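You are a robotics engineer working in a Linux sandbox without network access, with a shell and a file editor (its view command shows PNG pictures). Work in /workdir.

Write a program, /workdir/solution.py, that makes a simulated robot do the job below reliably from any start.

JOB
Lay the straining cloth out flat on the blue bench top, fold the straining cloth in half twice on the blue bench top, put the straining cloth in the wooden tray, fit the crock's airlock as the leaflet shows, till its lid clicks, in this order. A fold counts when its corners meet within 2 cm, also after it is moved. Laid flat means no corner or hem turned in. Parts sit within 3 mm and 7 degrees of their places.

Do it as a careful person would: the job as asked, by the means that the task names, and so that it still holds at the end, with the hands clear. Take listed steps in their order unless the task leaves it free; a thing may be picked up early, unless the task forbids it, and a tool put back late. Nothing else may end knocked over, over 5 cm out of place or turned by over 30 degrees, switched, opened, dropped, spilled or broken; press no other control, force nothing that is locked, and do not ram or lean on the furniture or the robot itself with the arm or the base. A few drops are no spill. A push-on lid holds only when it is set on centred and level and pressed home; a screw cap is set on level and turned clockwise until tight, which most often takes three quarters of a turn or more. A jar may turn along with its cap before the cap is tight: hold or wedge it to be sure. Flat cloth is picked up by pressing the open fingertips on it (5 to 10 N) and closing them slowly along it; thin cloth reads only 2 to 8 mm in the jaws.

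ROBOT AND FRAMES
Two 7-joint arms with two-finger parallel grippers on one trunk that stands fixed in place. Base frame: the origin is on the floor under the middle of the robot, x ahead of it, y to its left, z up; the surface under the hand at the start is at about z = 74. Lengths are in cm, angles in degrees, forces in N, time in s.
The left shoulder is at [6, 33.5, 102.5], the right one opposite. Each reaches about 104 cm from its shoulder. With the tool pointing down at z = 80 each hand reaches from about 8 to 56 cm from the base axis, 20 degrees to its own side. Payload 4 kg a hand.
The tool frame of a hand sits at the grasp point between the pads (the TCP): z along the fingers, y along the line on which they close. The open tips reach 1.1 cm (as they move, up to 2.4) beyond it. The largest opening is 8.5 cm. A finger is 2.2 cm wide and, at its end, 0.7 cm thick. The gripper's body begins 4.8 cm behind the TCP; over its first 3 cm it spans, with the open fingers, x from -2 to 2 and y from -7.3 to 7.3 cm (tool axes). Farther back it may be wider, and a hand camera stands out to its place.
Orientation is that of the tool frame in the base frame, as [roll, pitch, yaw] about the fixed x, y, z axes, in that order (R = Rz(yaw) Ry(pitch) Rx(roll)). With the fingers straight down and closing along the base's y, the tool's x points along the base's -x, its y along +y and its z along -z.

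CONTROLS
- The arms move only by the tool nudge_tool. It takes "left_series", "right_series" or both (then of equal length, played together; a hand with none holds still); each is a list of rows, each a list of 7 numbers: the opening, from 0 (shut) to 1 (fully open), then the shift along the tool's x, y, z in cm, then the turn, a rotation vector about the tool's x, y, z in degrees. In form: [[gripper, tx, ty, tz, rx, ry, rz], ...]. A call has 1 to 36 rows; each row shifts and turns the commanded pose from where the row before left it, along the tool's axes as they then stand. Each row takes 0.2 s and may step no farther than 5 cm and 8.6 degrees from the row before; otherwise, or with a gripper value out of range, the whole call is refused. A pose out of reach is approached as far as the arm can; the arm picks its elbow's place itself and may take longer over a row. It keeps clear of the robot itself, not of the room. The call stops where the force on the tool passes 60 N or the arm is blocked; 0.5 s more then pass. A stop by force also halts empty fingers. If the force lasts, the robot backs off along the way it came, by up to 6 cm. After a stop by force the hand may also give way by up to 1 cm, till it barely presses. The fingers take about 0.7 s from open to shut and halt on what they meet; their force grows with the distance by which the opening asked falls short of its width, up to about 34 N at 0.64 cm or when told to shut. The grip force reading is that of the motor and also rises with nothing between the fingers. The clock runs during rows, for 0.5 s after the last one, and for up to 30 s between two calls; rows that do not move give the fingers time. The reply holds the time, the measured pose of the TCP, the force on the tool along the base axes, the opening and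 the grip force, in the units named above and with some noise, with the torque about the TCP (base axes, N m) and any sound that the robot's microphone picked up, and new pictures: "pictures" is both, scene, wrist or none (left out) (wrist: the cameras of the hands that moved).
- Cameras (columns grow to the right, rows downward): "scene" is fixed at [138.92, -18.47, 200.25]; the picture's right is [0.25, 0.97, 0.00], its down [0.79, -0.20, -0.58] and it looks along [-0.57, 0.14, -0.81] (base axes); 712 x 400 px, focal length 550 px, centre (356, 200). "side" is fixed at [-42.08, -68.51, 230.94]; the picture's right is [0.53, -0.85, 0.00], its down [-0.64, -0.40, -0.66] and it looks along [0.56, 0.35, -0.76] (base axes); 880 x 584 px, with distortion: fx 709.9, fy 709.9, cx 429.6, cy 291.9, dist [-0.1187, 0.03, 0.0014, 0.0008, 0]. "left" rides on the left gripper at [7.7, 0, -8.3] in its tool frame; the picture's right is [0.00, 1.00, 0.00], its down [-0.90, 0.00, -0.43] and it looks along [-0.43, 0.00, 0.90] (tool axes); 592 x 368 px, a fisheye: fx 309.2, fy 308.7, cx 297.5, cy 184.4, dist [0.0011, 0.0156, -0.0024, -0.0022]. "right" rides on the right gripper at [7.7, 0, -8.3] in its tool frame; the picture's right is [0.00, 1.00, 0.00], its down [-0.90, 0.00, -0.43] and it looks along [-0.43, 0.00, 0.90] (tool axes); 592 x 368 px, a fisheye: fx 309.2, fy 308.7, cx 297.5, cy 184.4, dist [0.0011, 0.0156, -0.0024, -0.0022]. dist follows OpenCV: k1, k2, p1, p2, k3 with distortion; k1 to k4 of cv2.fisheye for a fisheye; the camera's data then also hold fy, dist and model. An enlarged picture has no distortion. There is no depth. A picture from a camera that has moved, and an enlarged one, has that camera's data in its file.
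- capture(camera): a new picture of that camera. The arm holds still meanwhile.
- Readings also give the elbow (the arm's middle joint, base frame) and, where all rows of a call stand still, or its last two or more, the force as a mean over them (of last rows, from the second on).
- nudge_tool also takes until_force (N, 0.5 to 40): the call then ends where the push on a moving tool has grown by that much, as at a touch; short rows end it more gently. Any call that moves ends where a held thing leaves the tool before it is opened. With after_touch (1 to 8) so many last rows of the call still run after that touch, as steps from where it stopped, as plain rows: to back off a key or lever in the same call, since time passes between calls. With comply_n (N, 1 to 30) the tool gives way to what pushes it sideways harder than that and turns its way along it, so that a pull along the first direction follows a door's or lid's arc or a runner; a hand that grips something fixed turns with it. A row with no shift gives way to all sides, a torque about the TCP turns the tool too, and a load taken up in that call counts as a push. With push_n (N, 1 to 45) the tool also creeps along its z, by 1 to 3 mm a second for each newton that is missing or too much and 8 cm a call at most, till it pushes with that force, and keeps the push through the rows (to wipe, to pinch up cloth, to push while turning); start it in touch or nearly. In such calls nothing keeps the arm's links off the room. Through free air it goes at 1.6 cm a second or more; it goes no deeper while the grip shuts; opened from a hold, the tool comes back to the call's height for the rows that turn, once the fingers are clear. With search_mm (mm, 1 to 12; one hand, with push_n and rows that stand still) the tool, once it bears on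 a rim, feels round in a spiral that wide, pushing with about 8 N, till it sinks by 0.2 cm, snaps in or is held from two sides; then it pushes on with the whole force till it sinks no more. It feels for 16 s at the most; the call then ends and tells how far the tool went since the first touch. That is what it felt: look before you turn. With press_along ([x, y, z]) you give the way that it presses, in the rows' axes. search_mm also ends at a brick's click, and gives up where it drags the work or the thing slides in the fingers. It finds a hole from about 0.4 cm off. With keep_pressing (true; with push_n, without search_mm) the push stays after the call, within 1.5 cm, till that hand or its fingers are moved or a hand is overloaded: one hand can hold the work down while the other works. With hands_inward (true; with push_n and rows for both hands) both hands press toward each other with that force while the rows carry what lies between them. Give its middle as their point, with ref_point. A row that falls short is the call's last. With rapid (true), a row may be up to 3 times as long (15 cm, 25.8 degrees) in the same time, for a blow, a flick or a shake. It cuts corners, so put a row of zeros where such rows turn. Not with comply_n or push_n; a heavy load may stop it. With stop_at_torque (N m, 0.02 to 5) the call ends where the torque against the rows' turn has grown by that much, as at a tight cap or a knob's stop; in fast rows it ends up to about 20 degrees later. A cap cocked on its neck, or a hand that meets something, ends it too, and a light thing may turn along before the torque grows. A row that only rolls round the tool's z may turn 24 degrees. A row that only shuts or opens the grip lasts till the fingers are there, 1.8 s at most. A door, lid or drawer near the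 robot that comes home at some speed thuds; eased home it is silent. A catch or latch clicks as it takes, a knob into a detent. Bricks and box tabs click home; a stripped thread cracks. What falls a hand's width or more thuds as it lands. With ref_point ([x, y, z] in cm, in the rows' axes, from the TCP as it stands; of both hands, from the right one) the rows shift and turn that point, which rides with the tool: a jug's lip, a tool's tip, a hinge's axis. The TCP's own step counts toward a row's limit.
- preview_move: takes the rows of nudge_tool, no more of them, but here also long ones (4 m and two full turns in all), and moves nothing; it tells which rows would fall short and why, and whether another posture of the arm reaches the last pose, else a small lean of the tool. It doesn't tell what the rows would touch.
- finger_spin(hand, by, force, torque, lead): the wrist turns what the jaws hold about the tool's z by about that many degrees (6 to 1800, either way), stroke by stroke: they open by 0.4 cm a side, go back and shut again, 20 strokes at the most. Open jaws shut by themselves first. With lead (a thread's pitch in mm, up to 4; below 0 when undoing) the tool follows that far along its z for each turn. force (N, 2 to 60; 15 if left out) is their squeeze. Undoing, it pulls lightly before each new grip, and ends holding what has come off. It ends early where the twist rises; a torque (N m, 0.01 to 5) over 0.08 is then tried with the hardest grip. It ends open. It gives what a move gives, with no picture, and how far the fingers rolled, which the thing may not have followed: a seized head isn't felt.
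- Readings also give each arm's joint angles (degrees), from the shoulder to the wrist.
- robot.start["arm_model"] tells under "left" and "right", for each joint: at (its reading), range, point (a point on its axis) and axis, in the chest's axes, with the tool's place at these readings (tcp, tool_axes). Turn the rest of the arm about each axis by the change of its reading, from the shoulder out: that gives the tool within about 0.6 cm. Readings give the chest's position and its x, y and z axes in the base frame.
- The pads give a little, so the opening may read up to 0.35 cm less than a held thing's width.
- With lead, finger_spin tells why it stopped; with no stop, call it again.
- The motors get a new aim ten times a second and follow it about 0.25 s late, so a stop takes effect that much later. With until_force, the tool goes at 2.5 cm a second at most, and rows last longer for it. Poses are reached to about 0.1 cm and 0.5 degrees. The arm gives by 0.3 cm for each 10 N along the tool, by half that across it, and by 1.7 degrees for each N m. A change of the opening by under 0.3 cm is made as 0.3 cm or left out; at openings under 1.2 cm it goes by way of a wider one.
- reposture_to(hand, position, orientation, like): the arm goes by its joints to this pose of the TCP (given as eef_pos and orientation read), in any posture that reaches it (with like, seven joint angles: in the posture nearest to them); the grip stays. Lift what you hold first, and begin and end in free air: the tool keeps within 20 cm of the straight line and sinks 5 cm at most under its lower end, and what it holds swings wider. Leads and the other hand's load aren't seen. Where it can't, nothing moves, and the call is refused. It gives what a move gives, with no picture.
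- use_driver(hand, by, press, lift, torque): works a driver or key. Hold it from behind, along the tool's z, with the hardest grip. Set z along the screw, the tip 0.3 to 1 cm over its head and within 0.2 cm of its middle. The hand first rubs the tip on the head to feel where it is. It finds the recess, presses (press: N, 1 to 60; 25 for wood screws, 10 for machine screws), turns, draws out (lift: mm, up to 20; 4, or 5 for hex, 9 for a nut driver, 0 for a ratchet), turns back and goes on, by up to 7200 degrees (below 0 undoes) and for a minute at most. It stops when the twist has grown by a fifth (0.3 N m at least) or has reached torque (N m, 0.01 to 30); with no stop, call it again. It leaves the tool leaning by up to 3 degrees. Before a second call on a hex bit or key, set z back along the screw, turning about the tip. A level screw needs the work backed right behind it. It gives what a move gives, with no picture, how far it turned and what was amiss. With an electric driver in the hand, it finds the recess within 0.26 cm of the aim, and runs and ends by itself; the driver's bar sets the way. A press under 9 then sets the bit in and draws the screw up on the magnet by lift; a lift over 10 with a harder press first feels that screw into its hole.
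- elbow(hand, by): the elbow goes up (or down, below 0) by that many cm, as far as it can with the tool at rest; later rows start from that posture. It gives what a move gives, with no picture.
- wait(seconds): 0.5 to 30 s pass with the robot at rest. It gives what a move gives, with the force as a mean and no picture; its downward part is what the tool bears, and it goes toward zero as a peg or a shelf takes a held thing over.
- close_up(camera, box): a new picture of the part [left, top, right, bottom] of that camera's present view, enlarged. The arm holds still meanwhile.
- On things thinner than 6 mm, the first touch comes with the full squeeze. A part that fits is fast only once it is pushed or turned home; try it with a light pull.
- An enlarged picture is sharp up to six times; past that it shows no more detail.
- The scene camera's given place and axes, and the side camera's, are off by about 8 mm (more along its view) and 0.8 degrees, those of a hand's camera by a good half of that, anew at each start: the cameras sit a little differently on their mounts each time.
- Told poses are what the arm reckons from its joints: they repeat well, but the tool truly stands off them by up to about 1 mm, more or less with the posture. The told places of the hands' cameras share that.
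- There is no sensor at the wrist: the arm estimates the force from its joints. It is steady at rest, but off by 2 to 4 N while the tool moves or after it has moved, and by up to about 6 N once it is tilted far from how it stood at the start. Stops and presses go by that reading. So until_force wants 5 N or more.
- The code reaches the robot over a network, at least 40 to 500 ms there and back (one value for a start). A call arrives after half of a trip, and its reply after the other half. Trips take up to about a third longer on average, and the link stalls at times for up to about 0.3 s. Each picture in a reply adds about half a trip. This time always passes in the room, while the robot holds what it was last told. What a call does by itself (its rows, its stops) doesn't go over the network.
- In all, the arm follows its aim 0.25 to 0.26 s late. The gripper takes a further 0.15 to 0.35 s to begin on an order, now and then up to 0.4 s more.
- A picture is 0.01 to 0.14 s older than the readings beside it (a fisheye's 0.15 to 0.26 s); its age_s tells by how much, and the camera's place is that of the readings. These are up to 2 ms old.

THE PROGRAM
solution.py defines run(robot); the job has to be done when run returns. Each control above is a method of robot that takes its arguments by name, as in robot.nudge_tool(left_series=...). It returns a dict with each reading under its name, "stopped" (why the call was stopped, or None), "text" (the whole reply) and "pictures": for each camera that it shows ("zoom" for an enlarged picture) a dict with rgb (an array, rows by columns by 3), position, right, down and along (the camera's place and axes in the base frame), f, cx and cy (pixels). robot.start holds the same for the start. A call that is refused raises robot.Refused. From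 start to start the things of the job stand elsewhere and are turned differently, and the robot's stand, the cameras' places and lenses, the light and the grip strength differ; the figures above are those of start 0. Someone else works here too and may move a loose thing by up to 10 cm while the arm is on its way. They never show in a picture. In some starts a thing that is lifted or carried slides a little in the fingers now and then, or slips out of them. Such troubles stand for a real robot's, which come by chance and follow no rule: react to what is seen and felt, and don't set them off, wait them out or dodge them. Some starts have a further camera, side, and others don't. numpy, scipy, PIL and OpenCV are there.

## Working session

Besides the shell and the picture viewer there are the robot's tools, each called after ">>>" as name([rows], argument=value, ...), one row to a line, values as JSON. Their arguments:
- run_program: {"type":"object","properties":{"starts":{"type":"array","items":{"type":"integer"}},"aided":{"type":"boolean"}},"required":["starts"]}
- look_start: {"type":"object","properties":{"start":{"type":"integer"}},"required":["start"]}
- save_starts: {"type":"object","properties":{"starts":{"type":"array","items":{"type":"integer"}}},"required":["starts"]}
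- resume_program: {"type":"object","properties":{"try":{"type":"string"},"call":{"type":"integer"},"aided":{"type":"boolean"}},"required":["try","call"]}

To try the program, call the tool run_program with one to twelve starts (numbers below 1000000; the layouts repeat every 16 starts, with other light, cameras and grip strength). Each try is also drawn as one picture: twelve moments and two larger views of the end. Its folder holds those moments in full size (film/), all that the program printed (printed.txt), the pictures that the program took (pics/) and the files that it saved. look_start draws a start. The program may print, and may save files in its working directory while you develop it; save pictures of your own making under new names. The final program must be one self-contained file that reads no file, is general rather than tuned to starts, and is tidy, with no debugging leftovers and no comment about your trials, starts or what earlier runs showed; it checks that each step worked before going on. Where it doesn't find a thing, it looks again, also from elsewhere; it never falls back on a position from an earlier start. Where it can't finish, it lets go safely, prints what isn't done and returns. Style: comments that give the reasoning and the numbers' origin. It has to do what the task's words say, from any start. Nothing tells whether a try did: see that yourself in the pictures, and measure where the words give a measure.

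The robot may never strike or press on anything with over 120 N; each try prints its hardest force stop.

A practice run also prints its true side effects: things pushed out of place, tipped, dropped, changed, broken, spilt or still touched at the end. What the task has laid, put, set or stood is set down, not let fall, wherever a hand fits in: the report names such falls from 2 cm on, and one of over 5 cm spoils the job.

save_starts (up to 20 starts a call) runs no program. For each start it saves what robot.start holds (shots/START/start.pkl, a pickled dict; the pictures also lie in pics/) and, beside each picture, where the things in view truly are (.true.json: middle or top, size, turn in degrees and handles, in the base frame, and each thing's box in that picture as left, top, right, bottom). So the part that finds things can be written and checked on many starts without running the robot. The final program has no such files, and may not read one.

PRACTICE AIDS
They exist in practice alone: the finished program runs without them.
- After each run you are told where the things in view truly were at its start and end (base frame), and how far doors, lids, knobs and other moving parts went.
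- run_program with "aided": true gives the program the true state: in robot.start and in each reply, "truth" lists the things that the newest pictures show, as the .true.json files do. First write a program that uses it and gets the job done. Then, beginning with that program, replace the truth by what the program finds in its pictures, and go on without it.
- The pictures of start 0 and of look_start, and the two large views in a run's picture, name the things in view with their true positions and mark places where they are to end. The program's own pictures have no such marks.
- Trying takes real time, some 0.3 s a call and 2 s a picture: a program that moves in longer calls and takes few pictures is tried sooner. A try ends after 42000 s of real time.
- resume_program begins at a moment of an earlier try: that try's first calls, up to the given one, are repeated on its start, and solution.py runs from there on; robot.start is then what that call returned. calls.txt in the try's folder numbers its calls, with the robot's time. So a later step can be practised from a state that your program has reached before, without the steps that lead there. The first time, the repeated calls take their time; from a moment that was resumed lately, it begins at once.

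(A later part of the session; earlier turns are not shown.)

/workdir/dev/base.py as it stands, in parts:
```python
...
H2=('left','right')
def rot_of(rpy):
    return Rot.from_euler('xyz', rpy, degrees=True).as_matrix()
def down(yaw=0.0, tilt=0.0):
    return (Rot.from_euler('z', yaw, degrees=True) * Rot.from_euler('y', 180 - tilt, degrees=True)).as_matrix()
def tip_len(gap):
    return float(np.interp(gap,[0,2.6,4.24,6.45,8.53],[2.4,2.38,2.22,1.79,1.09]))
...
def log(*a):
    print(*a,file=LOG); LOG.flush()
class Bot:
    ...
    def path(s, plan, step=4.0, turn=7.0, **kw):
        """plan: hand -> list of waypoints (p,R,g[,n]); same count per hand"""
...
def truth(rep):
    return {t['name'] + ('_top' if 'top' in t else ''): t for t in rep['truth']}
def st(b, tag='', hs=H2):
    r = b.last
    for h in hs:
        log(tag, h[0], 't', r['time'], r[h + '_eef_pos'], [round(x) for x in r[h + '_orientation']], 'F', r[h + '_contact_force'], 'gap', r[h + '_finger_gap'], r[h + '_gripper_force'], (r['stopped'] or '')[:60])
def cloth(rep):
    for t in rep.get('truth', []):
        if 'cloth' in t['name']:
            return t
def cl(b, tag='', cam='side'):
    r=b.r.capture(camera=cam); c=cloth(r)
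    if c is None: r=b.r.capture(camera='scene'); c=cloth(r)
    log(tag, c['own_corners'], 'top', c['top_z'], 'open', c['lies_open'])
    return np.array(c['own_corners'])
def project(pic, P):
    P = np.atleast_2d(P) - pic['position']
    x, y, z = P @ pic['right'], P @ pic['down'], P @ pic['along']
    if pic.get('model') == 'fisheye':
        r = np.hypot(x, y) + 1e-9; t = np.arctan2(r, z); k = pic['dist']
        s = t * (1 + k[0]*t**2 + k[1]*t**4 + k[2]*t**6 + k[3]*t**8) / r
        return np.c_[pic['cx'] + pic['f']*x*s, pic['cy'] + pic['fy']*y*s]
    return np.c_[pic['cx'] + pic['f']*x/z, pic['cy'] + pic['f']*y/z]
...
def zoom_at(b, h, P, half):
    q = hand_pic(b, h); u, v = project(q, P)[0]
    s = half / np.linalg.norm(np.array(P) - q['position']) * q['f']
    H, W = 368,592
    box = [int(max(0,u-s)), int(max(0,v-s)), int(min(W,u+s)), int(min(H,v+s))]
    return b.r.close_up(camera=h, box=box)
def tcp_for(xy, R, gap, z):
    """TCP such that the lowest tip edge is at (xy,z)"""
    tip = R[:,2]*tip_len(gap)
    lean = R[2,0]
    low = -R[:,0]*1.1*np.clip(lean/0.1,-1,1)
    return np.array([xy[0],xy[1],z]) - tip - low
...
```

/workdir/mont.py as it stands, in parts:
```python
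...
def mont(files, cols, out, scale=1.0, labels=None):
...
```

View /workdir/v/a.png

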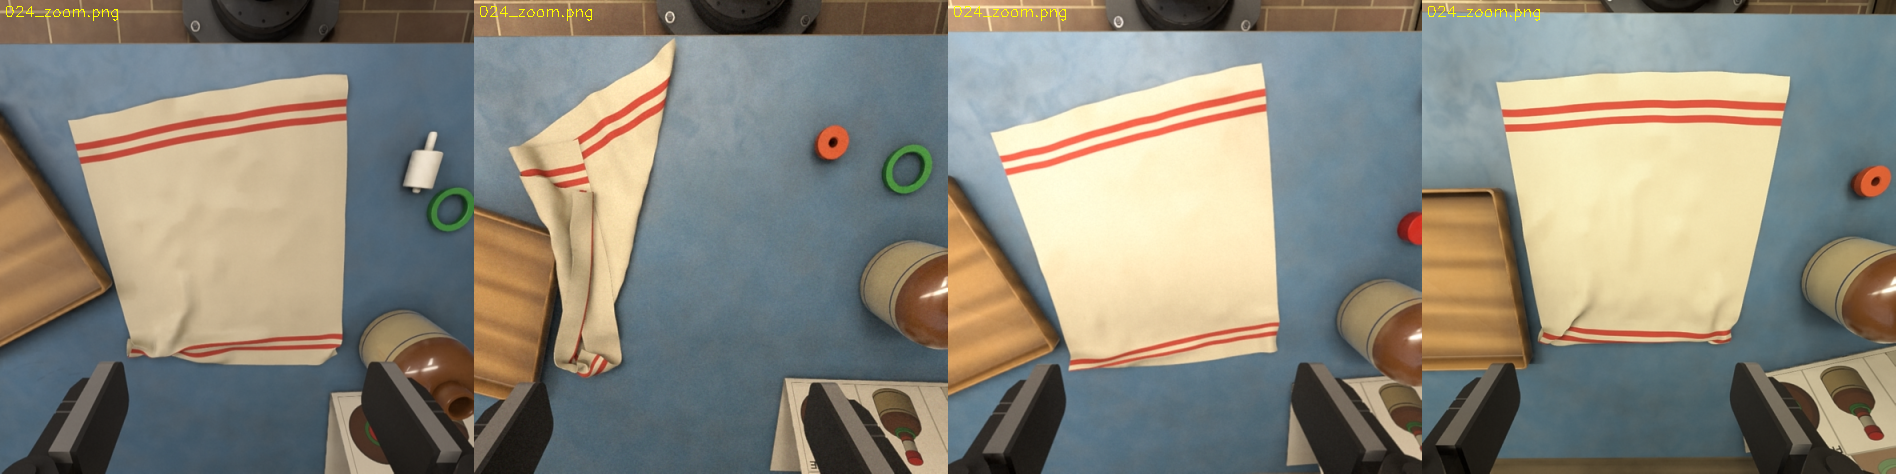

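```bash
cd /workdir; cat >> dev/base.py <<'E'
def ortho(pic, x0, x1, y0, y1, z=74.1, ppc=10):
    xs=np.arange(x0,x1,1/ppc); ys=np.arange(y0,y1,1/ppc)
    X,Y=np.meshgrid(xs,ys,indexing='ij')
    uv=project(pic,np.c_[X.ravel(),Y.ravel(),np.full(X.size,z)]).reshape(*X.shape,2).astype(np.float32)
    return cv2.remap(pic['rgb'],uv[...,0],uv[...,1],cv2.INTER_LINEAR,borderMode=cv2.BORDER_CONSTANT)
E
cat > t1.py <<'E'
import sys,pickle,json; sys.path.insert(0,'dev')
from base import *; from mont import *
ims=[];labs=[]
def samp(p,P,r=1):
    u,v=np.round(project(p,P)[0]).astype(int)
    if not(3<u<588 and 3<v<240): return None
    return np.median(p['rgb'][v-r:v+r+1,u-r:u+r+1].reshape(-1,3),0).astype(int)
for s in range(16):
    d=pickle.load(open('shots/%d/start.pkl'%s,'rb'))
    T={t['name']+('_top' if 'top' in t else ''):t for t in json.load(open('shots/%d/pics/000_left.true.json'%s))['things']}
    p=d['pictures']['left']
    o=[]
    for n in ['red airlock lid','rubber bung','yellow float']:
        if n in T:
            c=np.array(T[n]['centre']); c[2]=T[n]['foot_top_z'][1]
            if 'bung' in n: c[0]-=1.1
            o.append(samp(p,c))
    print(s,o)
    for c in ('left','right'):
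        im=d['pictures'][c]['rgb'].astype(np.float32)
        im=cv2.GaussianBlur(im,(0,0),0.8)+3
        br=np.log(im[...,2]/im[...,0])
        v=np.clip(128+br*250,0,255).astype(np.uint8)
        if c=='right' and s%2==0 or c=='left' and s%2==1:
            ims.append(cv2.applyColorMap(v,cv2.COLORMAP_JET)); labs.append(s)
mont(ims,4,'v/a.png',0.7,labs)
E
python3 t1.py
```

```text
0 [array([176,  41,  28]), array([168,  73,  41]), array([219, 208,  92])]
1 [array([203,  52,  41]), array([187,  85,  50]), array([245, 215,  69])]
2 [array([228,  58,  43]), array([228, 100,  55]), array([253, 219,  75])]
3 [array([173,  43,  33]), array([64, 18,  2]), array([186, 151,  59])]
4 [array([255,  80,  63]), None, array([255, 255, 170])]
5 [array([254, 130, 118]), array([255, 143,  94]), None]
6 [array([242,  94,  83]), array([241, 153, 110]), array([242, 248, 154])]
7 [array([182,  42,  31]), array([212,  97,  58]), array([238, 250, 159])]
8 [None, array([255, 147,  99]), array([255, 235,  83])]
9 [array([248,  80,  65]), array([245, 119,  72]), array([251, 247, 186])]
10 [None, None, None]
11 [array([255, 103,  88]), array([188,  83,  49]), array([251, 215,  72])]
12 [array([243,  84,  67]), array([243, 147,  99]), array([242, 238, 137])]
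13 [array([255,  83,  69]), array([255, 188, 136]), array([251, 226,  75])]
14 [array([255, 122, 109]), array([255, 149, 101]), None]
15 [None, array([252, 117,  69]), array([255, 254, 139])]
```

View /workdir/v/a.png

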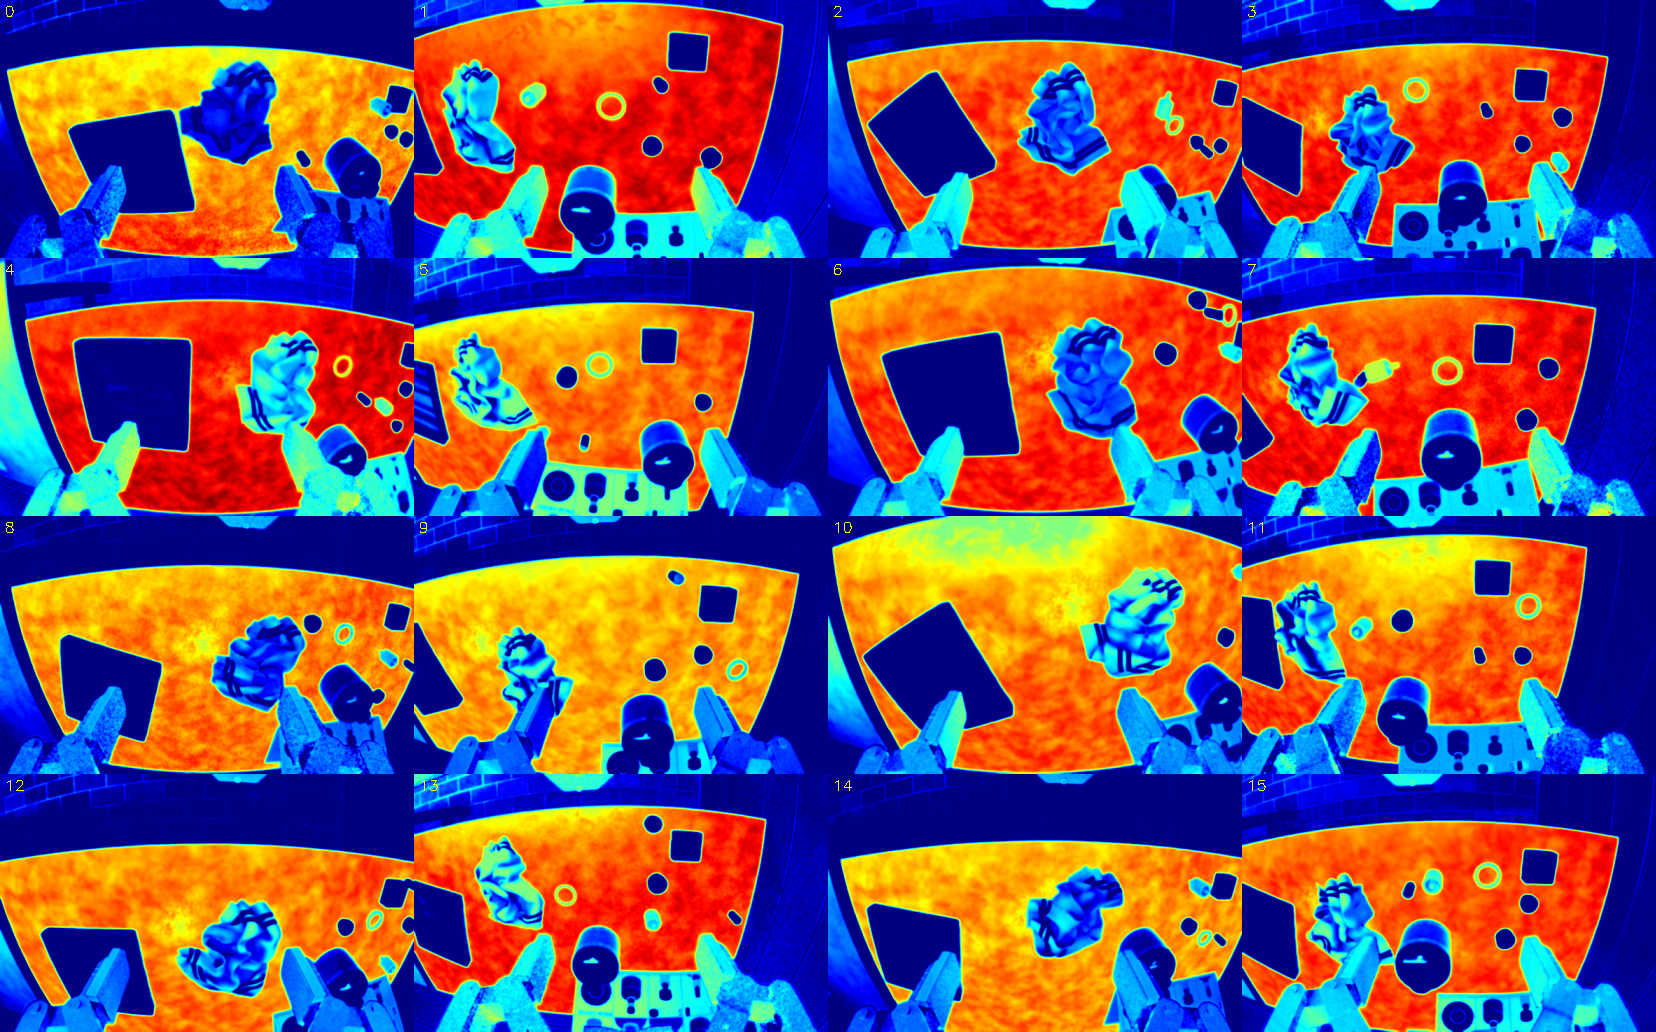

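```bash
cd /workdir; cat > dev/lib2.py <<'E'
from scipy import ndimage as ndi
SIDE={'left':1,'right':-1}
CW,CL=34.4,38.5
def unit(v): 
    v=np.array(v,float); return v/np.linalg.norm(v)
def dirv(a): return np.array([math.cos(math.radians(a)),math.sin(math.radians(a))])
def ang(v): return math.degrees(math.atan2(v[1],v[0]))
def wrap(a): return (a+180)%360-180
def arm_state(h,p,R):
    S=np.array([6,33.5*SIDE[h],102.5]); W=p-30.95*R[:,2]; d=np.linalg.norm(W-S); u=(W-S)/d
    dd=min(d,73.4); a=(42.08**2-31.43**2+dd*dd)/(2*dd)
    up=unit(np.array([0,0,1.])-u*u[2]); E=S+u*a+up*math.sqrt(max(0,42.08**2-a*a))
    f=unit(W-E); q6=math.degrees(math.acos(np.clip(f@R[:,2],-1,1)))
    ax=np.cross(f,R[:,2]); phi=math.degrees(math.atan2(np.cross(R[:,1],ax)@R[:,2],R[:,1]@ax))
    return d,q6,(phi*SIDE[h])%360
def hand_balls(gap):
    t=tip_len(gap); o=[]
    for s in (1,-1):
        o+=[(0,s*(gap/2+0.3),t-0.8,1.1),(0,s*(gap/2+0.6),t-2.5,1.3),(0,s*(gap/2+1.3),t-4.5,1.7),(0,s*(3.6+gap*0.2),-5.0,2.0),(0,s*(3.6+gap*0.2),-7,2.1)]
    o+=[(0,0,-9,4.0),(0,0,-13,4.5),(0,0,-18,4.7),(0,0,-24,4.7),(0,0,-30,5),(8.2,0,-9.5,3.0),(5.5,2.5,-15.5,3),(5.5,-2.5,-15.5,3)]
    return np.array(o)
def clearance(p,R,gap,obst):
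    B=hand_balls(gap); P=p+B[:,:3]@R.T; c=99
    for (x,y,r,top) in obst:
        dh=np.hypot(P[:,0]-x,P[:,1]-y)-r; dv=P[:,2]-top
        d=np.where((dh>0)&(dv>0),np.hypot(dh,dv),np.maximum(dh,dv))-B[:,3]
        c=min(c,d.min())
    return c
def reach_tilt(h,xy,z,yaw,t0=0,lim=69):
    for t in range(t0,60,2):
        R=down(yaw,t)
        if arm_state(h,tcp_for(xy,R,0,z),R)[0]<lim: return t
    return 60
def chroma(im):
    f=cv2.GaussianBlur(im.astype(np.float32),(0,0),1.0)+3
    return np.log(f[...,2]/f[...,0]),np.log(f[...,1]/f[...,0]),f
class Map:
    def __init__(s,pic,c,half,z=74.2,ppc=10):
        s.o=np.array([c[0]-half,c[1]-half]); s.ppc=ppc
        s.im=ortho(pic,s.o[0],s.o[0]+2*half,s.o[1],s.o[1]+2*half,z,ppc)
    def xy(s,ij): return s.o+np.asarray(ij)/s.ppc
    def ij(s,xy): return (np.asarray(xy)-s.o)*s.ppc
    def at(s,m,xy):
        ij=s.ij(xy); return ndi.map_coordinates(m.astype(np.float32),[ij[...,0],ij[...,1]],order=0)
def disk(r): return cv2.getStructuringElement(cv2.MORPH_ELLIPSE,(2*r+1,2*r+1))
def cloth_mask(M,c,edge):
    br,gr,f=chroma(M.im)
    red=(gr<-0.35)&(br-gr>-0.3)
    cream=(br<0.06)&(gr>-0.2)&(gr<0.12)&(f.max(2)>45)
    m=(red|cream); m[:max(0,int(M.ij([edge+0.5,0])[0]))]=0
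    m=cv2.morphologyEx(m.astype(np.uint8),cv2.MORPH_CLOSE,disk(2))
    m=cv2.morphologyEx(m,cv2.MORPH_OPEN,disk(3))
    core,n=ndi.label(cv2.erode(m,disk(10)))
    P=np.argwhere(core); k=core[tuple(P[np.argmin(np.linalg.norm(P-M.ij(c[:2]),axis=1))])]
    m=ndi.binary_fill_holes((cv2.dilate((core==k).astype(np.uint8),disk(22))&m)>0)
    return m,red&(cv2.erode(m.astype(np.uint8),disk(1))>0)
def hem_ends(M,m,red):
    lab,n=ndi.label(cv2.dilate(red.astype(np.uint8),disk(28)))
    best=None
    cs=max(cv2.findContours(m.astype(np.uint8),cv2.RETR_EXTERNAL,cv2.CHAIN_APPROX_NONE)[0],key=len)[::3,0,::-1]
    for k in range(1,n+1):
        dist=ndi.distance_transform_edt(~(red&(lab==k)))
        P=M.xy(cs[dist[tuple(cs.T)]<45])
        if len(P)<2: continue
        D=np.linalg.norm(P[:,None]-P[None],axis=2); i,j=np.unravel_index(D.argmax(),D.shape)
        if best is None or D[i,j]>best[0]: best=(D[i,j],P[i],P[j])
    return sorted(best[1:],key=lambda p:-p[1])
def pinch_site(h,M,m,tip,gap,obst):
    """nearest place to tip where both fingertips rest on cloth"""
    gx=np.arange(-6,6.01,0.3); C=tip+np.stack(np.meshgrid(gx,gx),-1).reshape(-1,2)
    best=None
    for yaw in np.arange(-30,121,15)*SIDE[h]:
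        u=dirv(yaw); v=dirv(yaw+90)
        foot=np.array([a*u+s*(gap/2+0.6)*v for s in(1,-1) for a in(-0.7,0,0.7)]+[0*u])
        ok=M.at(m,C[:,None]+foot[None]).min(1)>0
        if not ok.any(): continue
        d=np.linalg.norm(C-tip,axis=1)+99*~ok; c=C[d.argmin()]
        for tilt in (0,10,20,30):
            R=down(yaw,tilt); p=tcp_for(c,R,gap,74); dd,q6,phi=arm_state(h,p,R)
            cost=d.min()+0.02*tilt+0.004*abs(yaw)+3*max(0,dd-69)+0.3*max(0,10-phi)+9*(phi>250)+0.1*max(0,20-q6)+2*max(0,1.5-clearance(p,R,gap,obst))
            cost+=0.3*max(0,-SIDE[h]*(-R[1,2])*25-2)
            if best is None or cost<best[0]: best=(cost,c,yaw,tilt)
    return best
def pinch2(b,spots,gap,push=7,z0=82,anchor=None,nst=3):
    """spots: hand->(xy,R); anchor: hand->unit xy vector toward the finger that stays"""
    g=gap/8.5
    b.path({h:[(tcp_for(xy,R,gap,z0),R,g),(tcp_for(xy,R,gap,74.4),R,g)] for h,(xy,R) in spots.items()}, step=3)
    pa=[float(x) for x in unit(np.mean([R.T@[0,0,-1] for _,R in spots.values()],0))]
    plan={}
    for h in spots:
        p=b.cmd[h][0].copy(); w=[(None,None,g,5)]
        for k in range(nst):
            if anchor: p=p+np.r_[anchor[h],0]*gap/2/nst; w.append((p,None,None))
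            w.append((None,None,g*(1-(k+1)/nst)))
        plan[h]=w+[(None,None,0,1)]
    b.path(plan,push_n=push,press_along=pa); st(b,'shut',spots)
    for h,(xy,R) in spots.items():
        b.cmd[h]=(b.cmd[h][0],R)
def tipxy(b,h):
    p,R=b.cmd[h]; return (p+R[:,2]*2.4)[:2]
def tcp_mid(xy,R,z):
    """TCP such that the middle of the shut tips is over xy and lowest edge at z"""
    p=np.r_[xy,z]-R[:,2]*2.4; p[2]+=1.1*abs(R[2,0]); return p
CROCKS=[(62.9,17.5),(70.9,22.9),(74.3,15.8),(71.4,21.3),(73.3,20.7),(69.8,44.1),(63.5,31.7),(70.5,38.8),(66,16.4),(73.4,18.1),(72.6,26.8),(69.7,7.4),(72.3,18.3),(67.6,15.7),(68.7,12.4),(64.2,12.6)]
E
cat > t1.py <<'E'
import sys,pickle,json
exec(open('dev/base.py').read()+open('dev/lib2.py').read()); from mont import *
ims=[];labs=[]
for s in (0,3,7,9,12,14):
    o=pickle.load(open('runs/004_start%d/survey.pkl'%s,'rb'))
    r=o[4]; p=r['pictures']['zoom']; T={}
    for q in o:
        if 'truth' in q: T.update(truth(q))
    c=T['straining cloth']['centre']; edge=T['blue bench top_top']['top'][0]-34
    obst=[(t['centre'][0],t['centre'][1],t['size'][0]/2,t['foot_top_z'][1]) for n,t in T.items() if 'foot_top_z' in t and 'tray' not in n and 'leaf' not in n]
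    M=Map(p,c,20,75); m,red=cloth_mask(M,c,edge); im=M.im[:,:,::-1].copy()
    cv2.drawContours(im,cv2.findContours(m.astype(np.uint8),0,1)[0],-1,(0,255,0),1)
    for h,tip in zip(H2,hem_ends(M,m,red)):
        cost,cc,yaw,tilt=pinch_site(h,M,m,tip,3.4,obst); print(s,h,round(cost,1),yaw,tilt,np.round(arm_state(h,tcp_for(cc,down(yaw,tilt),3,74),down(yaw,tilt))))
        for sg in (1,-1):
            a=M.ij(cc+sg*2*dirv(yaw+90)+1.1*dirv(yaw))[::-1].astype(int); bb=M.ij(cc+sg*2*dirv(yaw+90)-1.1*dirv(yaw))[::-1].astype(int)
            cv2.line(im,a,bb,(255,0,255),5)
    ims.append(im); labs.append(s)
d=pickle.load(open('shots/0/start.pkl','rb'))
for h in H2: print(arm_state(h,np.array(d[h+'_eef_pos']),rot_of(d[h+'_orientation'])))
mont(ims,6,'v/a.png',0.75,labs)
E
python3 t1.py
```

```text
0 left 2.4 0 0 [64. 60. 40.]
0 right 2.6 -75 0 [48. 35. 86.]
3 left 2.6 45 0 [62. 57. 70.]
3 right 2.3 -90 0 [ 56.  47. 115.]
7 left 2.5 45 0 [60. 53. 59.]
7 right 2.6 -45 0 [67. 66. 75.]
9 left 1.6 75 0 [ 64.  60. 108.]
9 right 1.9 -45 0 [68. 69. 61.]
12 left 3.0 0 30 [67. 40. 50.]
12 right 2.5 0 0 [62. 57. 13.]
14 left 1.9 0 20 [68. 51. 47.]
14 right 0.9 15 0 [51. 40. 12.]
(np.float64(55.4034625441555), 84.71861480592348, 24.07420886328446)
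(np.float64(53.44654701828457), 81.51246547568574, 22.11935702639619)
```

View /workdir/v/a.png

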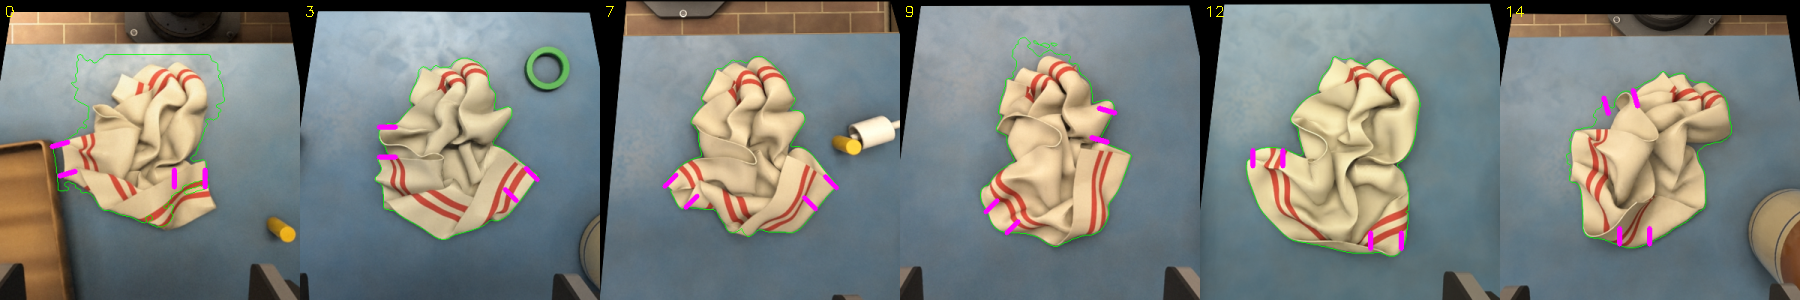

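```bash
cd /workdir; python3 - <<'E'
s=open('dev/lib2.py').read()
a=s.index('def cloth_mask'); b=s.index('def hem_ends')
s=s[:a]+'''def cloth_mask(M,c,edge):
    br,gr,f=chroma(M.im)
    valid=M.im.max(2)>0; valid[:max(0,int(M.ij([edge+0.5,0])[0]))]=0
    red=(gr<-0.35)&(br-gr>-0.3)&valid&(f.max(2)>60)
    red=cv2.morphologyEx(red.astype(np.uint8),cv2.MORPH_OPEN,disk(1))>0
    near=(cv2.dilate(red.astype(np.uint8),disk(10))>0)&(gr>-0.2)&valid
    cb=np.median(br[near]); cg=np.median(gr[near]); bb=np.percentile(br[valid],75); D=bb-cb
    cream=(br<cb+0.3*D)&(gr>cg-0.13)&(gr<cg+0.12)&(f.max(2)>70)&valid
    sure=cv2.morphologyEx((red|cream).astype(np.uint8),cv2.MORPH_CLOSE,disk(3))
    core,n=ndi.label(cv2.erode(ndi.binary_fill_holes(sure).astype(np.uint8),disk(10)))
    k=np.bincount(core[(core>0)&near]).argmax()
    zone=cv2.dilate((core==k).astype(np.uint8),disk(24))>0
    mk=np.zeros(br.shape,np.int32)
    other=(br>cb+0.55*D)|~valid|~zone|(cv2.erode(((gr<cg-0.17)&~red).astype(np.uint8),disk(4))>0)
    mk[other]=1; mk[(cv2.erode(sure,disk(1))>0)&zone]=2
    mk=cv2.watershed(np.ascontiguousarray(M.im),mk)
    m=cv2.morphologyEx((mk==2).astype(np.uint8),cv2.MORPH_OPEN,disk(2))
    lab,n=ndi.label(m); m=ndi.binary_fill_holes(lab==np.bincount(lab[(core==k)&(lab>0)]).argmax())
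    return m,red&(cv2.erode(m.astype(np.uint8),disk(1))>0)
'''+s[b:]
s=s.replace("dist[tuple(cs.T)]<45","dist[tuple(cs.T)]<20").replace("disk(28)","disk(22)")
open('dev/lib2.py','w').write(s)
E
python3 t1.py >/dev/null
cat > dev/e5.py <<'E'
REC=[]
def rec(tag,r):
    REC.append((tag,r)); pickle.dump(REC,open('rec.pkl','wb')); return r
def look_cloth(b,c,tag,half=25,z=110):
    b.path({'left':[([48,c[1]+34,108],down(20,0),None)],'right':[([min(c[0]+3,64),c[1],z],down(-10,0),1)]})
    b.path({'right':[(None,None,None,2)]})
    r=rec(tag,zoom_at(b,'right',[c[0],c[1],74],half)); t=cloth(r)
    log('LOOK',tag,'t',b.last['time'],t['own_corners'],'top',t['top_z'],'open',t['lies_open'])
    return r['pictures']['zoom'],np.array(t['own_corners']),t
def lay(b,edge,yc,w,xend,stretch):
    b.path({h:[(b.cmd[h][0]+[0,0,6],None,None)] for h in H2})
    gaps=[b.last[h+'_finger_gap'] for h in H2]; log('gaps',gaps)
    if min(gaps)<0.08:
        b.path({h:[(b.cmd[h][0]-[0,0,4],None,None),(None,None,0.5,2),(b.cmd[h][0]+[0,0,12],None,None)] for h in H2}); return False
    x0=np.mean([tipxy(b,h)[0] for h in H2]); w0=min(w,np.linalg.norm(tipxy(b,'left')-tipxy(b,'right')))
    Y={h:8*SIDE[h]*0 for h in H2}
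    P=lambda h,x,w,z,t:(tcp_mid([x,yc+SIDE[h]*w/2],down(Y[h],t),z),down(Y[h],t),None)
    if stretch:
        w0=max(w0,17)
        b.path({h:[P(h,x0-6,w0,104,15),P(h,edge-5,w0,112,10)] for h in H2})
        b.path({h:[P(h,edge-5,w,112,10)] for h in H2},step=0.5,until_force=6); st(b,'spread')
        w=abs(tipxy(b,'left')[1]-tipxy(b,'right')[1])-1.0
        b.path({h:[P(h,edge-5,w,84,10)] for h in H2},step=3)
    else:
        b.path({h:[P(h,x0+8,w,92,25),P(h,x0+6,w,110,15),P(h,edge-5,w,113,10),P(h,edge-5,w,84,10)] for h in H2},step=3.5)
    t=max(reach_tilt(h,[xend,yc+SIDE[h]*w/2],74,0,15) for h in H2); log('tilt',t,'w',w)
    b.path({h:[P(h,edge+3,w,77.5,15),P(h,xend-6,w,76,t),P(h,xend,w,74.3,t)] for h in H2},step=2.5); st(b,'drawn')
    release(b,{h:np.array([0,SIDE[h]]) for h in H2},3.4)
    return True
def release(b,out,gap):
    plan={}
    for h,o in out.items():
        p=b.cmd[h][0]; o=np.r_[o,0]
        plan[h]=[(None,None,gap/17),(p+o*gap/4,None,None),(None,None,gap/8.5),(p+o*gap/2,None,None),(p+o*gap/2+[0,0,2],None,None,2),(p+o*gap/2+[0,0,14],None,None)]
    b.path(plan)
def corner_spots(C,pairs,V,tilt,lim=69):
    gap,so,ho=V; spots={}; anchor={}
    for h,(i,j,k) in pairs.items():
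        a=unit(C[j,:2]-C[i,:2]); d=unit(C[k,:2]-C[i,:2]); xy=C[i,:2]+so*a+ho*d
        yaw=ang(a*-SIDE[h])-90; t=reach_tilt(h,xy,74,yaw,tilt,lim); R=down(yaw,t)
        spots[h]=(xy+dirv(yaw)*(-0.6 if (dirv(yaw)@d>0) else -0.2)*(t>5),R); anchor[h]=a
    return spots,anchor
def near_far(C):
    hems=[(0,1,3,2),(3,2,0,1)]
    i,j,k,l=min(hems,key=lambda q:C[q[0],0]+C[q[1],0])
    if C[i,1]<C[j,1]: i,j,k,l=j,i,l,k
    return i,j,k,l
def run(robot):
    b = Bot(robot)
    T = truth(robot.start)
    c = np.array(T['straining cloth']['centre']); k = np.array(T['cider crock']['centre']); tr=T['wooden tray_top']
    idx=int(np.argmin(np.linalg.norm(np.array(CROCKS)-k[:2],axis=1)))
    V=[(3.0,2.3,1.0),(2.2,1.9,0.8),(3.8,2.7,1.0)][idx%3]; F=(idx//3)%3; log('variant',V,F)
    def views(tag,L,R):
        b.path({'left':[(L[0],down(*L[1]),1),(None,None,None,1)],'right':[(R[0],down(*R[1]),1),(None,None,None,1)]})
        for h in H2: T.update(truth(rec(tag+h,robot.capture(camera=h))))
    views('A',([52,26,112],(15,0)),([52,-26,112],(-15,0)))
    yb=T['blue bench top_top']['top'][1]; edge=T['blue bench top_top']['top'][0]-34
    views('B',([edge+12,yb+38,103],(95,0)),([edge+14,yb-16,103],(-95,0)))
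    views('C',([edge+8,yb+30,99],(25,25)),([edge+12,yb-14,97],(-25,25)))
    obst=[(t['centre'][0],t['centre'][1],t['size'][0]/2+(2 if t['tilt']>45 else 0),t['foot_top_z'][1]) for n,t in T.items() if 'foot_top_z' in t and 'tray' not in n and 'leaf' not in n]
    yl=min(y-r-(6.5 if top>80 else 3.5) for x,y,r,top in obst); yc=min(yl-CW/2,-3)
    a=wrap(tr['yaw']*4)/4; tc=np.array(tr['top'][:2]); ext=13.5*(abs(math.sin(math.radians(a)))+abs(math.cos(math.radians(a))))
    log('yc',yc,'tray left',tc[1]+ext,'need',yc-CW/2-3)
    if tc[1]+ext>yc-CW/2-3:
        t2=np.array([max(tc[0],edge+16),max(yb-62+14,min(tc[1],yc-CW/2-4-13.5))])
        G=lambda tc,a,z:(np.r_[tc-dirv(a)*13.1,z],down(a-90,0))
        b.path({'left':[([48,yb+30,108],down(20,0),1)]*2,'right':[(*G(tc,a,92),0.5),(*G(tc,a,77.6),0.5)]})
        b.path({'right':[(None,None,0),(None,None,0,1),(*G(t2,0,77.7),0,10),(None,None,0.4),(*G(t2,0,92),0.4)]},step=2.5); st(b,'tray',['right'])
    for n in range(3):
        pic,C,t=look_cloth(b,c,'heap',20 if n==0 else 27,106); c=np.array(t['centre'])
        M=Map(pic,c,28,75); m,red=cloth_mask(M,c,edge); spots={}
        for h,tip in zip(H2,hem_ends(M,m,red)):
            cost,cc,yaw,tilt=pinch_site(h,M,m,tip,3.8,obst); spots[h]=(cc,down(yaw,tilt)); log(h,cost,cc,yaw,tilt)
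        b.path({h:[(tcp_for(xy,R,3.4,92),R,0.45)] for h,(xy,R) in spots.items()})
        pinch2(b,spots,3.8)
        if lay(b,edge,yc,33,edge+39,True): break
    c=[edge+21,yc]
    pic,C,t=look_cloth(b,c,'pass1')
    i,j,k,l=near_far(C)
    spots,anchor=corner_spots(C,{'left':(i,j,k),'right':(j,i,l)},V,30)
    b.path({h:[(tcp_for(xy,R,3.4,92),R,0.45)] for h,(xy,R) in spots.items()})
    pinch2(b,spots,V[0],anchor=anchor); w=np.linalg.norm(tipxy(b,'left')-tipxy(b,'right'))
    lay(b,edge,yc,w,edge+39.5,False)
    pic,C,t=look_cloth(b,c,'pass2')
    i,j,k,l=near_far(C); gap,so,ho=V
    if F<2:
        if F==1: i,j,k,l=k,l,i,j
        spots,anchor=corner_spots(C,{'left':(i,j,k),'right':(j,i,l)},V,[40,10][F])
        tgt,_=corner_spots(C,{'left':(k,l,i),'right':(l,k,j)},V,[10,40][F])
        b.path({h:[(tcp_for(xy,R,3.4,92),R,0.45)] for h,(xy,R) in spots.items()})
        pinch2(b,spots,gap,anchor=anchor); w=np.linalg.norm(tipxy(b,'left')-tipxy(b,'right'))
        mid=(C[k,:2]+C[l,:2])/2+ho*unit(C[i,:2]-C[k,:2]); lat=unit(C[k,:2]-C[l,:2]); plan={}
        for h in H2:
            p0=tipxy(b,h); p1=mid+lat*SIDE[h]*w/2; R0=spots[h][1]; R1=tgt[h][1]; rv=Rot.from_matrix(R0.T@R1).as_rotvec(); plan[h]=[]
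            for s,z in ((0.03,2),(0.2,9),(0.5,13),(0.8,8),(0.96,2.5),(1,0.5)):
                R=R0@Rot.from_rotvec(rv*s).as_matrix(); plan[h].append((tcp_mid(p0+(p1-p0)*s,R,74+z),R,None))
        b.path(plan,step=2); st(b,'folded'); cl(b,'held')
        release(b,{h:lat*SIDE[h] for h in H2},gap)
    else:
        lat=unit(C[i,:2]-C[j,:2]); spots={}
        for h,(p,q) in (('left',(i,k)),('right',(j,l))):
            xy=(C[p,:2]+C[q,:2])/2-lat*SIDE[h]*1.2; spots[h]=(xy,down(ang(lat*SIDE[h]),0))
        b.path({h:[(tcp_for(xy,R,3.4,92),R,0.45)] for h,(xy,R) in spots.items()})
        pinch2(b,spots,gap); w=np.linalg.norm(tipxy(b,'left')-tipxy(b,'right')); x0=tipxy(b,'left')[0]
        P=lambda h,x,z:(tcp_mid([x,yc+SIDE[h]*w/2],down(90*SIDE[h],0),z),down(90*SIDE[h],0),None)
        b.path({h:[P(h,x0,96),P(h,edge-5,96),P(h,edge-5,82),P(h,edge+3,77.5),P(h,edge+22,76)] for h in H2},step=2.5); st(b,'folded'); cl(b,'held')
        release(b,{h:np.array([1,0]) for h in H2},gap)
    pic,C,t=look_cloth(b,t['centre'],'fold1')
    log('FOLD1',np.round(C[0]-C[3],1),np.round(C[1]-C[2],1))
E
cat dev/base.py dev/lib2.py dev/e5.py > solution.py
```

```text
(no output)
```

View /workdir/v/a.png

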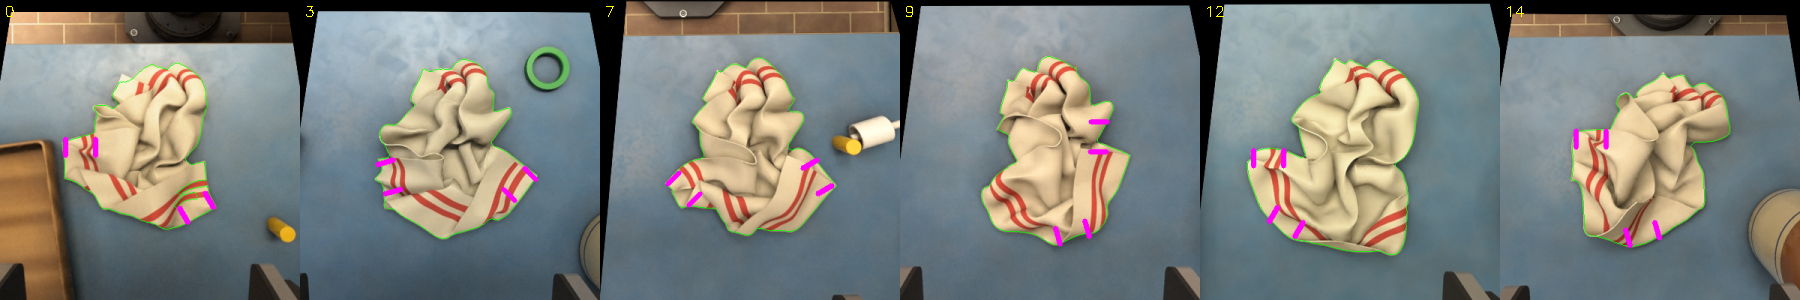

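```bash
cd /workdir; python3 - <<'E'
s=open('dev/lib2.py').read()
a=s.index('def hem_ends'); b=s.index('def pinch_site')
s=s[:a]+'''def hem_ends(M,m,red):
    from scipy.cluster.hierarchy import linkage,fcluster
    P=M.xy(np.argwhere(red[::2,::2])*2); Z=linkage(P,'single')
    lab=fcluster(Z,max(4.5,Z[-1,2]-0.01),'distance'); best=None
    for k in set(lab):
        Q=P[lab==k]; D=np.linalg.norm(Q[:,None]-Q[None],axis=2); i,j=np.unravel_index(D.argmax(),D.shape)
        if best is None or D[i,j]>best[0]:
            e=[]
            for q in (i,j):
                a=Q[D[q]<2.5].mean(0); bq=Q[D[q]<6].mean(0); u=unit(a-bq+1e-3*(Q[q]-Q.mean(0))); e.append((a-0.3*u,u))
            best=(D[i,j],e)
    return sorted(best[1],key=lambda p:-p[0][1])
'''+s[b:]
s=s.replace("    gx=np.arange(-6","    tip,out=tip\n    gx=np.arange(-6").replace("+[0*u])","+[k*v for k in(-1,0,1)])").replace("cost=d.min()+","cost=d.min()+1.5*abs(v@out)+")
open('dev/lib2.py','w').write(s)
E
python3 t1.py >/dev/null; cat dev/base.py dev/lib2.py dev/e5.py > solution.py
cat > mock.py <<'E'
# dry run of solution.py against a kinematic mock: catches exceptions and refused rows
import sys,pickle,json,glob,numpy as np,os
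from scipy.spatial.transform import Rotation as Rot
os.makedirs('/tmp/mock',exist_ok=True)
src=open('solution.py').read()
o=pickle.load(open('runs/004_start3/survey.pkl','rb')); d=pickle.load(open('shots/3/start.pkl','rb'))
T=[]
for q in o: T+=q.get('truth',[])
os.chdir('/tmp/mock')
class R:
    class Refused(Exception): pass
    def __init__(s):
        s.start=dict(d,truth=T); s.st=dict(s.start); s.t=0
    def nudge_tool(s,**k):
        for h in('left','right'):
            rows=k.get(h+'_series')
            if not rows: continue
            assert len(rows)<=36; json.dumps(rows)
            p=np.array(s.st[h+'_eef_pos']); M=Rot.from_euler('xyz',s.st[h+'_orientation'],degrees=True)
            for r in rows:
                assert 0<=r[0]<=1 and np.linalg.norm(r[1:4])<=5 and np.linalg.norm(r[4:])<=8.6,r
                p=p+M.apply(r[1:4]); M=M*Rot.from_rotvec(r[4:],degrees=True)
            s.st[h+'_eef_pos']=list(np.round(p,2)); s.st[h+'_orientation']=list(M.as_euler('xyz',degrees=True)); s.st[h+'_finger_gap']=max(0.2,r[0]*8.5); n=len(rows)
        s.st['time']=round(s.st['time']+n*0.2+0.7,1); return dict(s.st)
    def capture(s,camera): return dict(s.st)
    def close_up(s,camera,box): return dict(s.st,pictures=o[4]['pictures'])
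    def wait(s,seconds): return dict(s.st)
g={}; exec(compile(src,'/workdir/solution.py','exec'),g); r=R(); g['run'](r); print('ok',r.st['time'])
E
python3 mock.py
```

```text
ok 93.6
```

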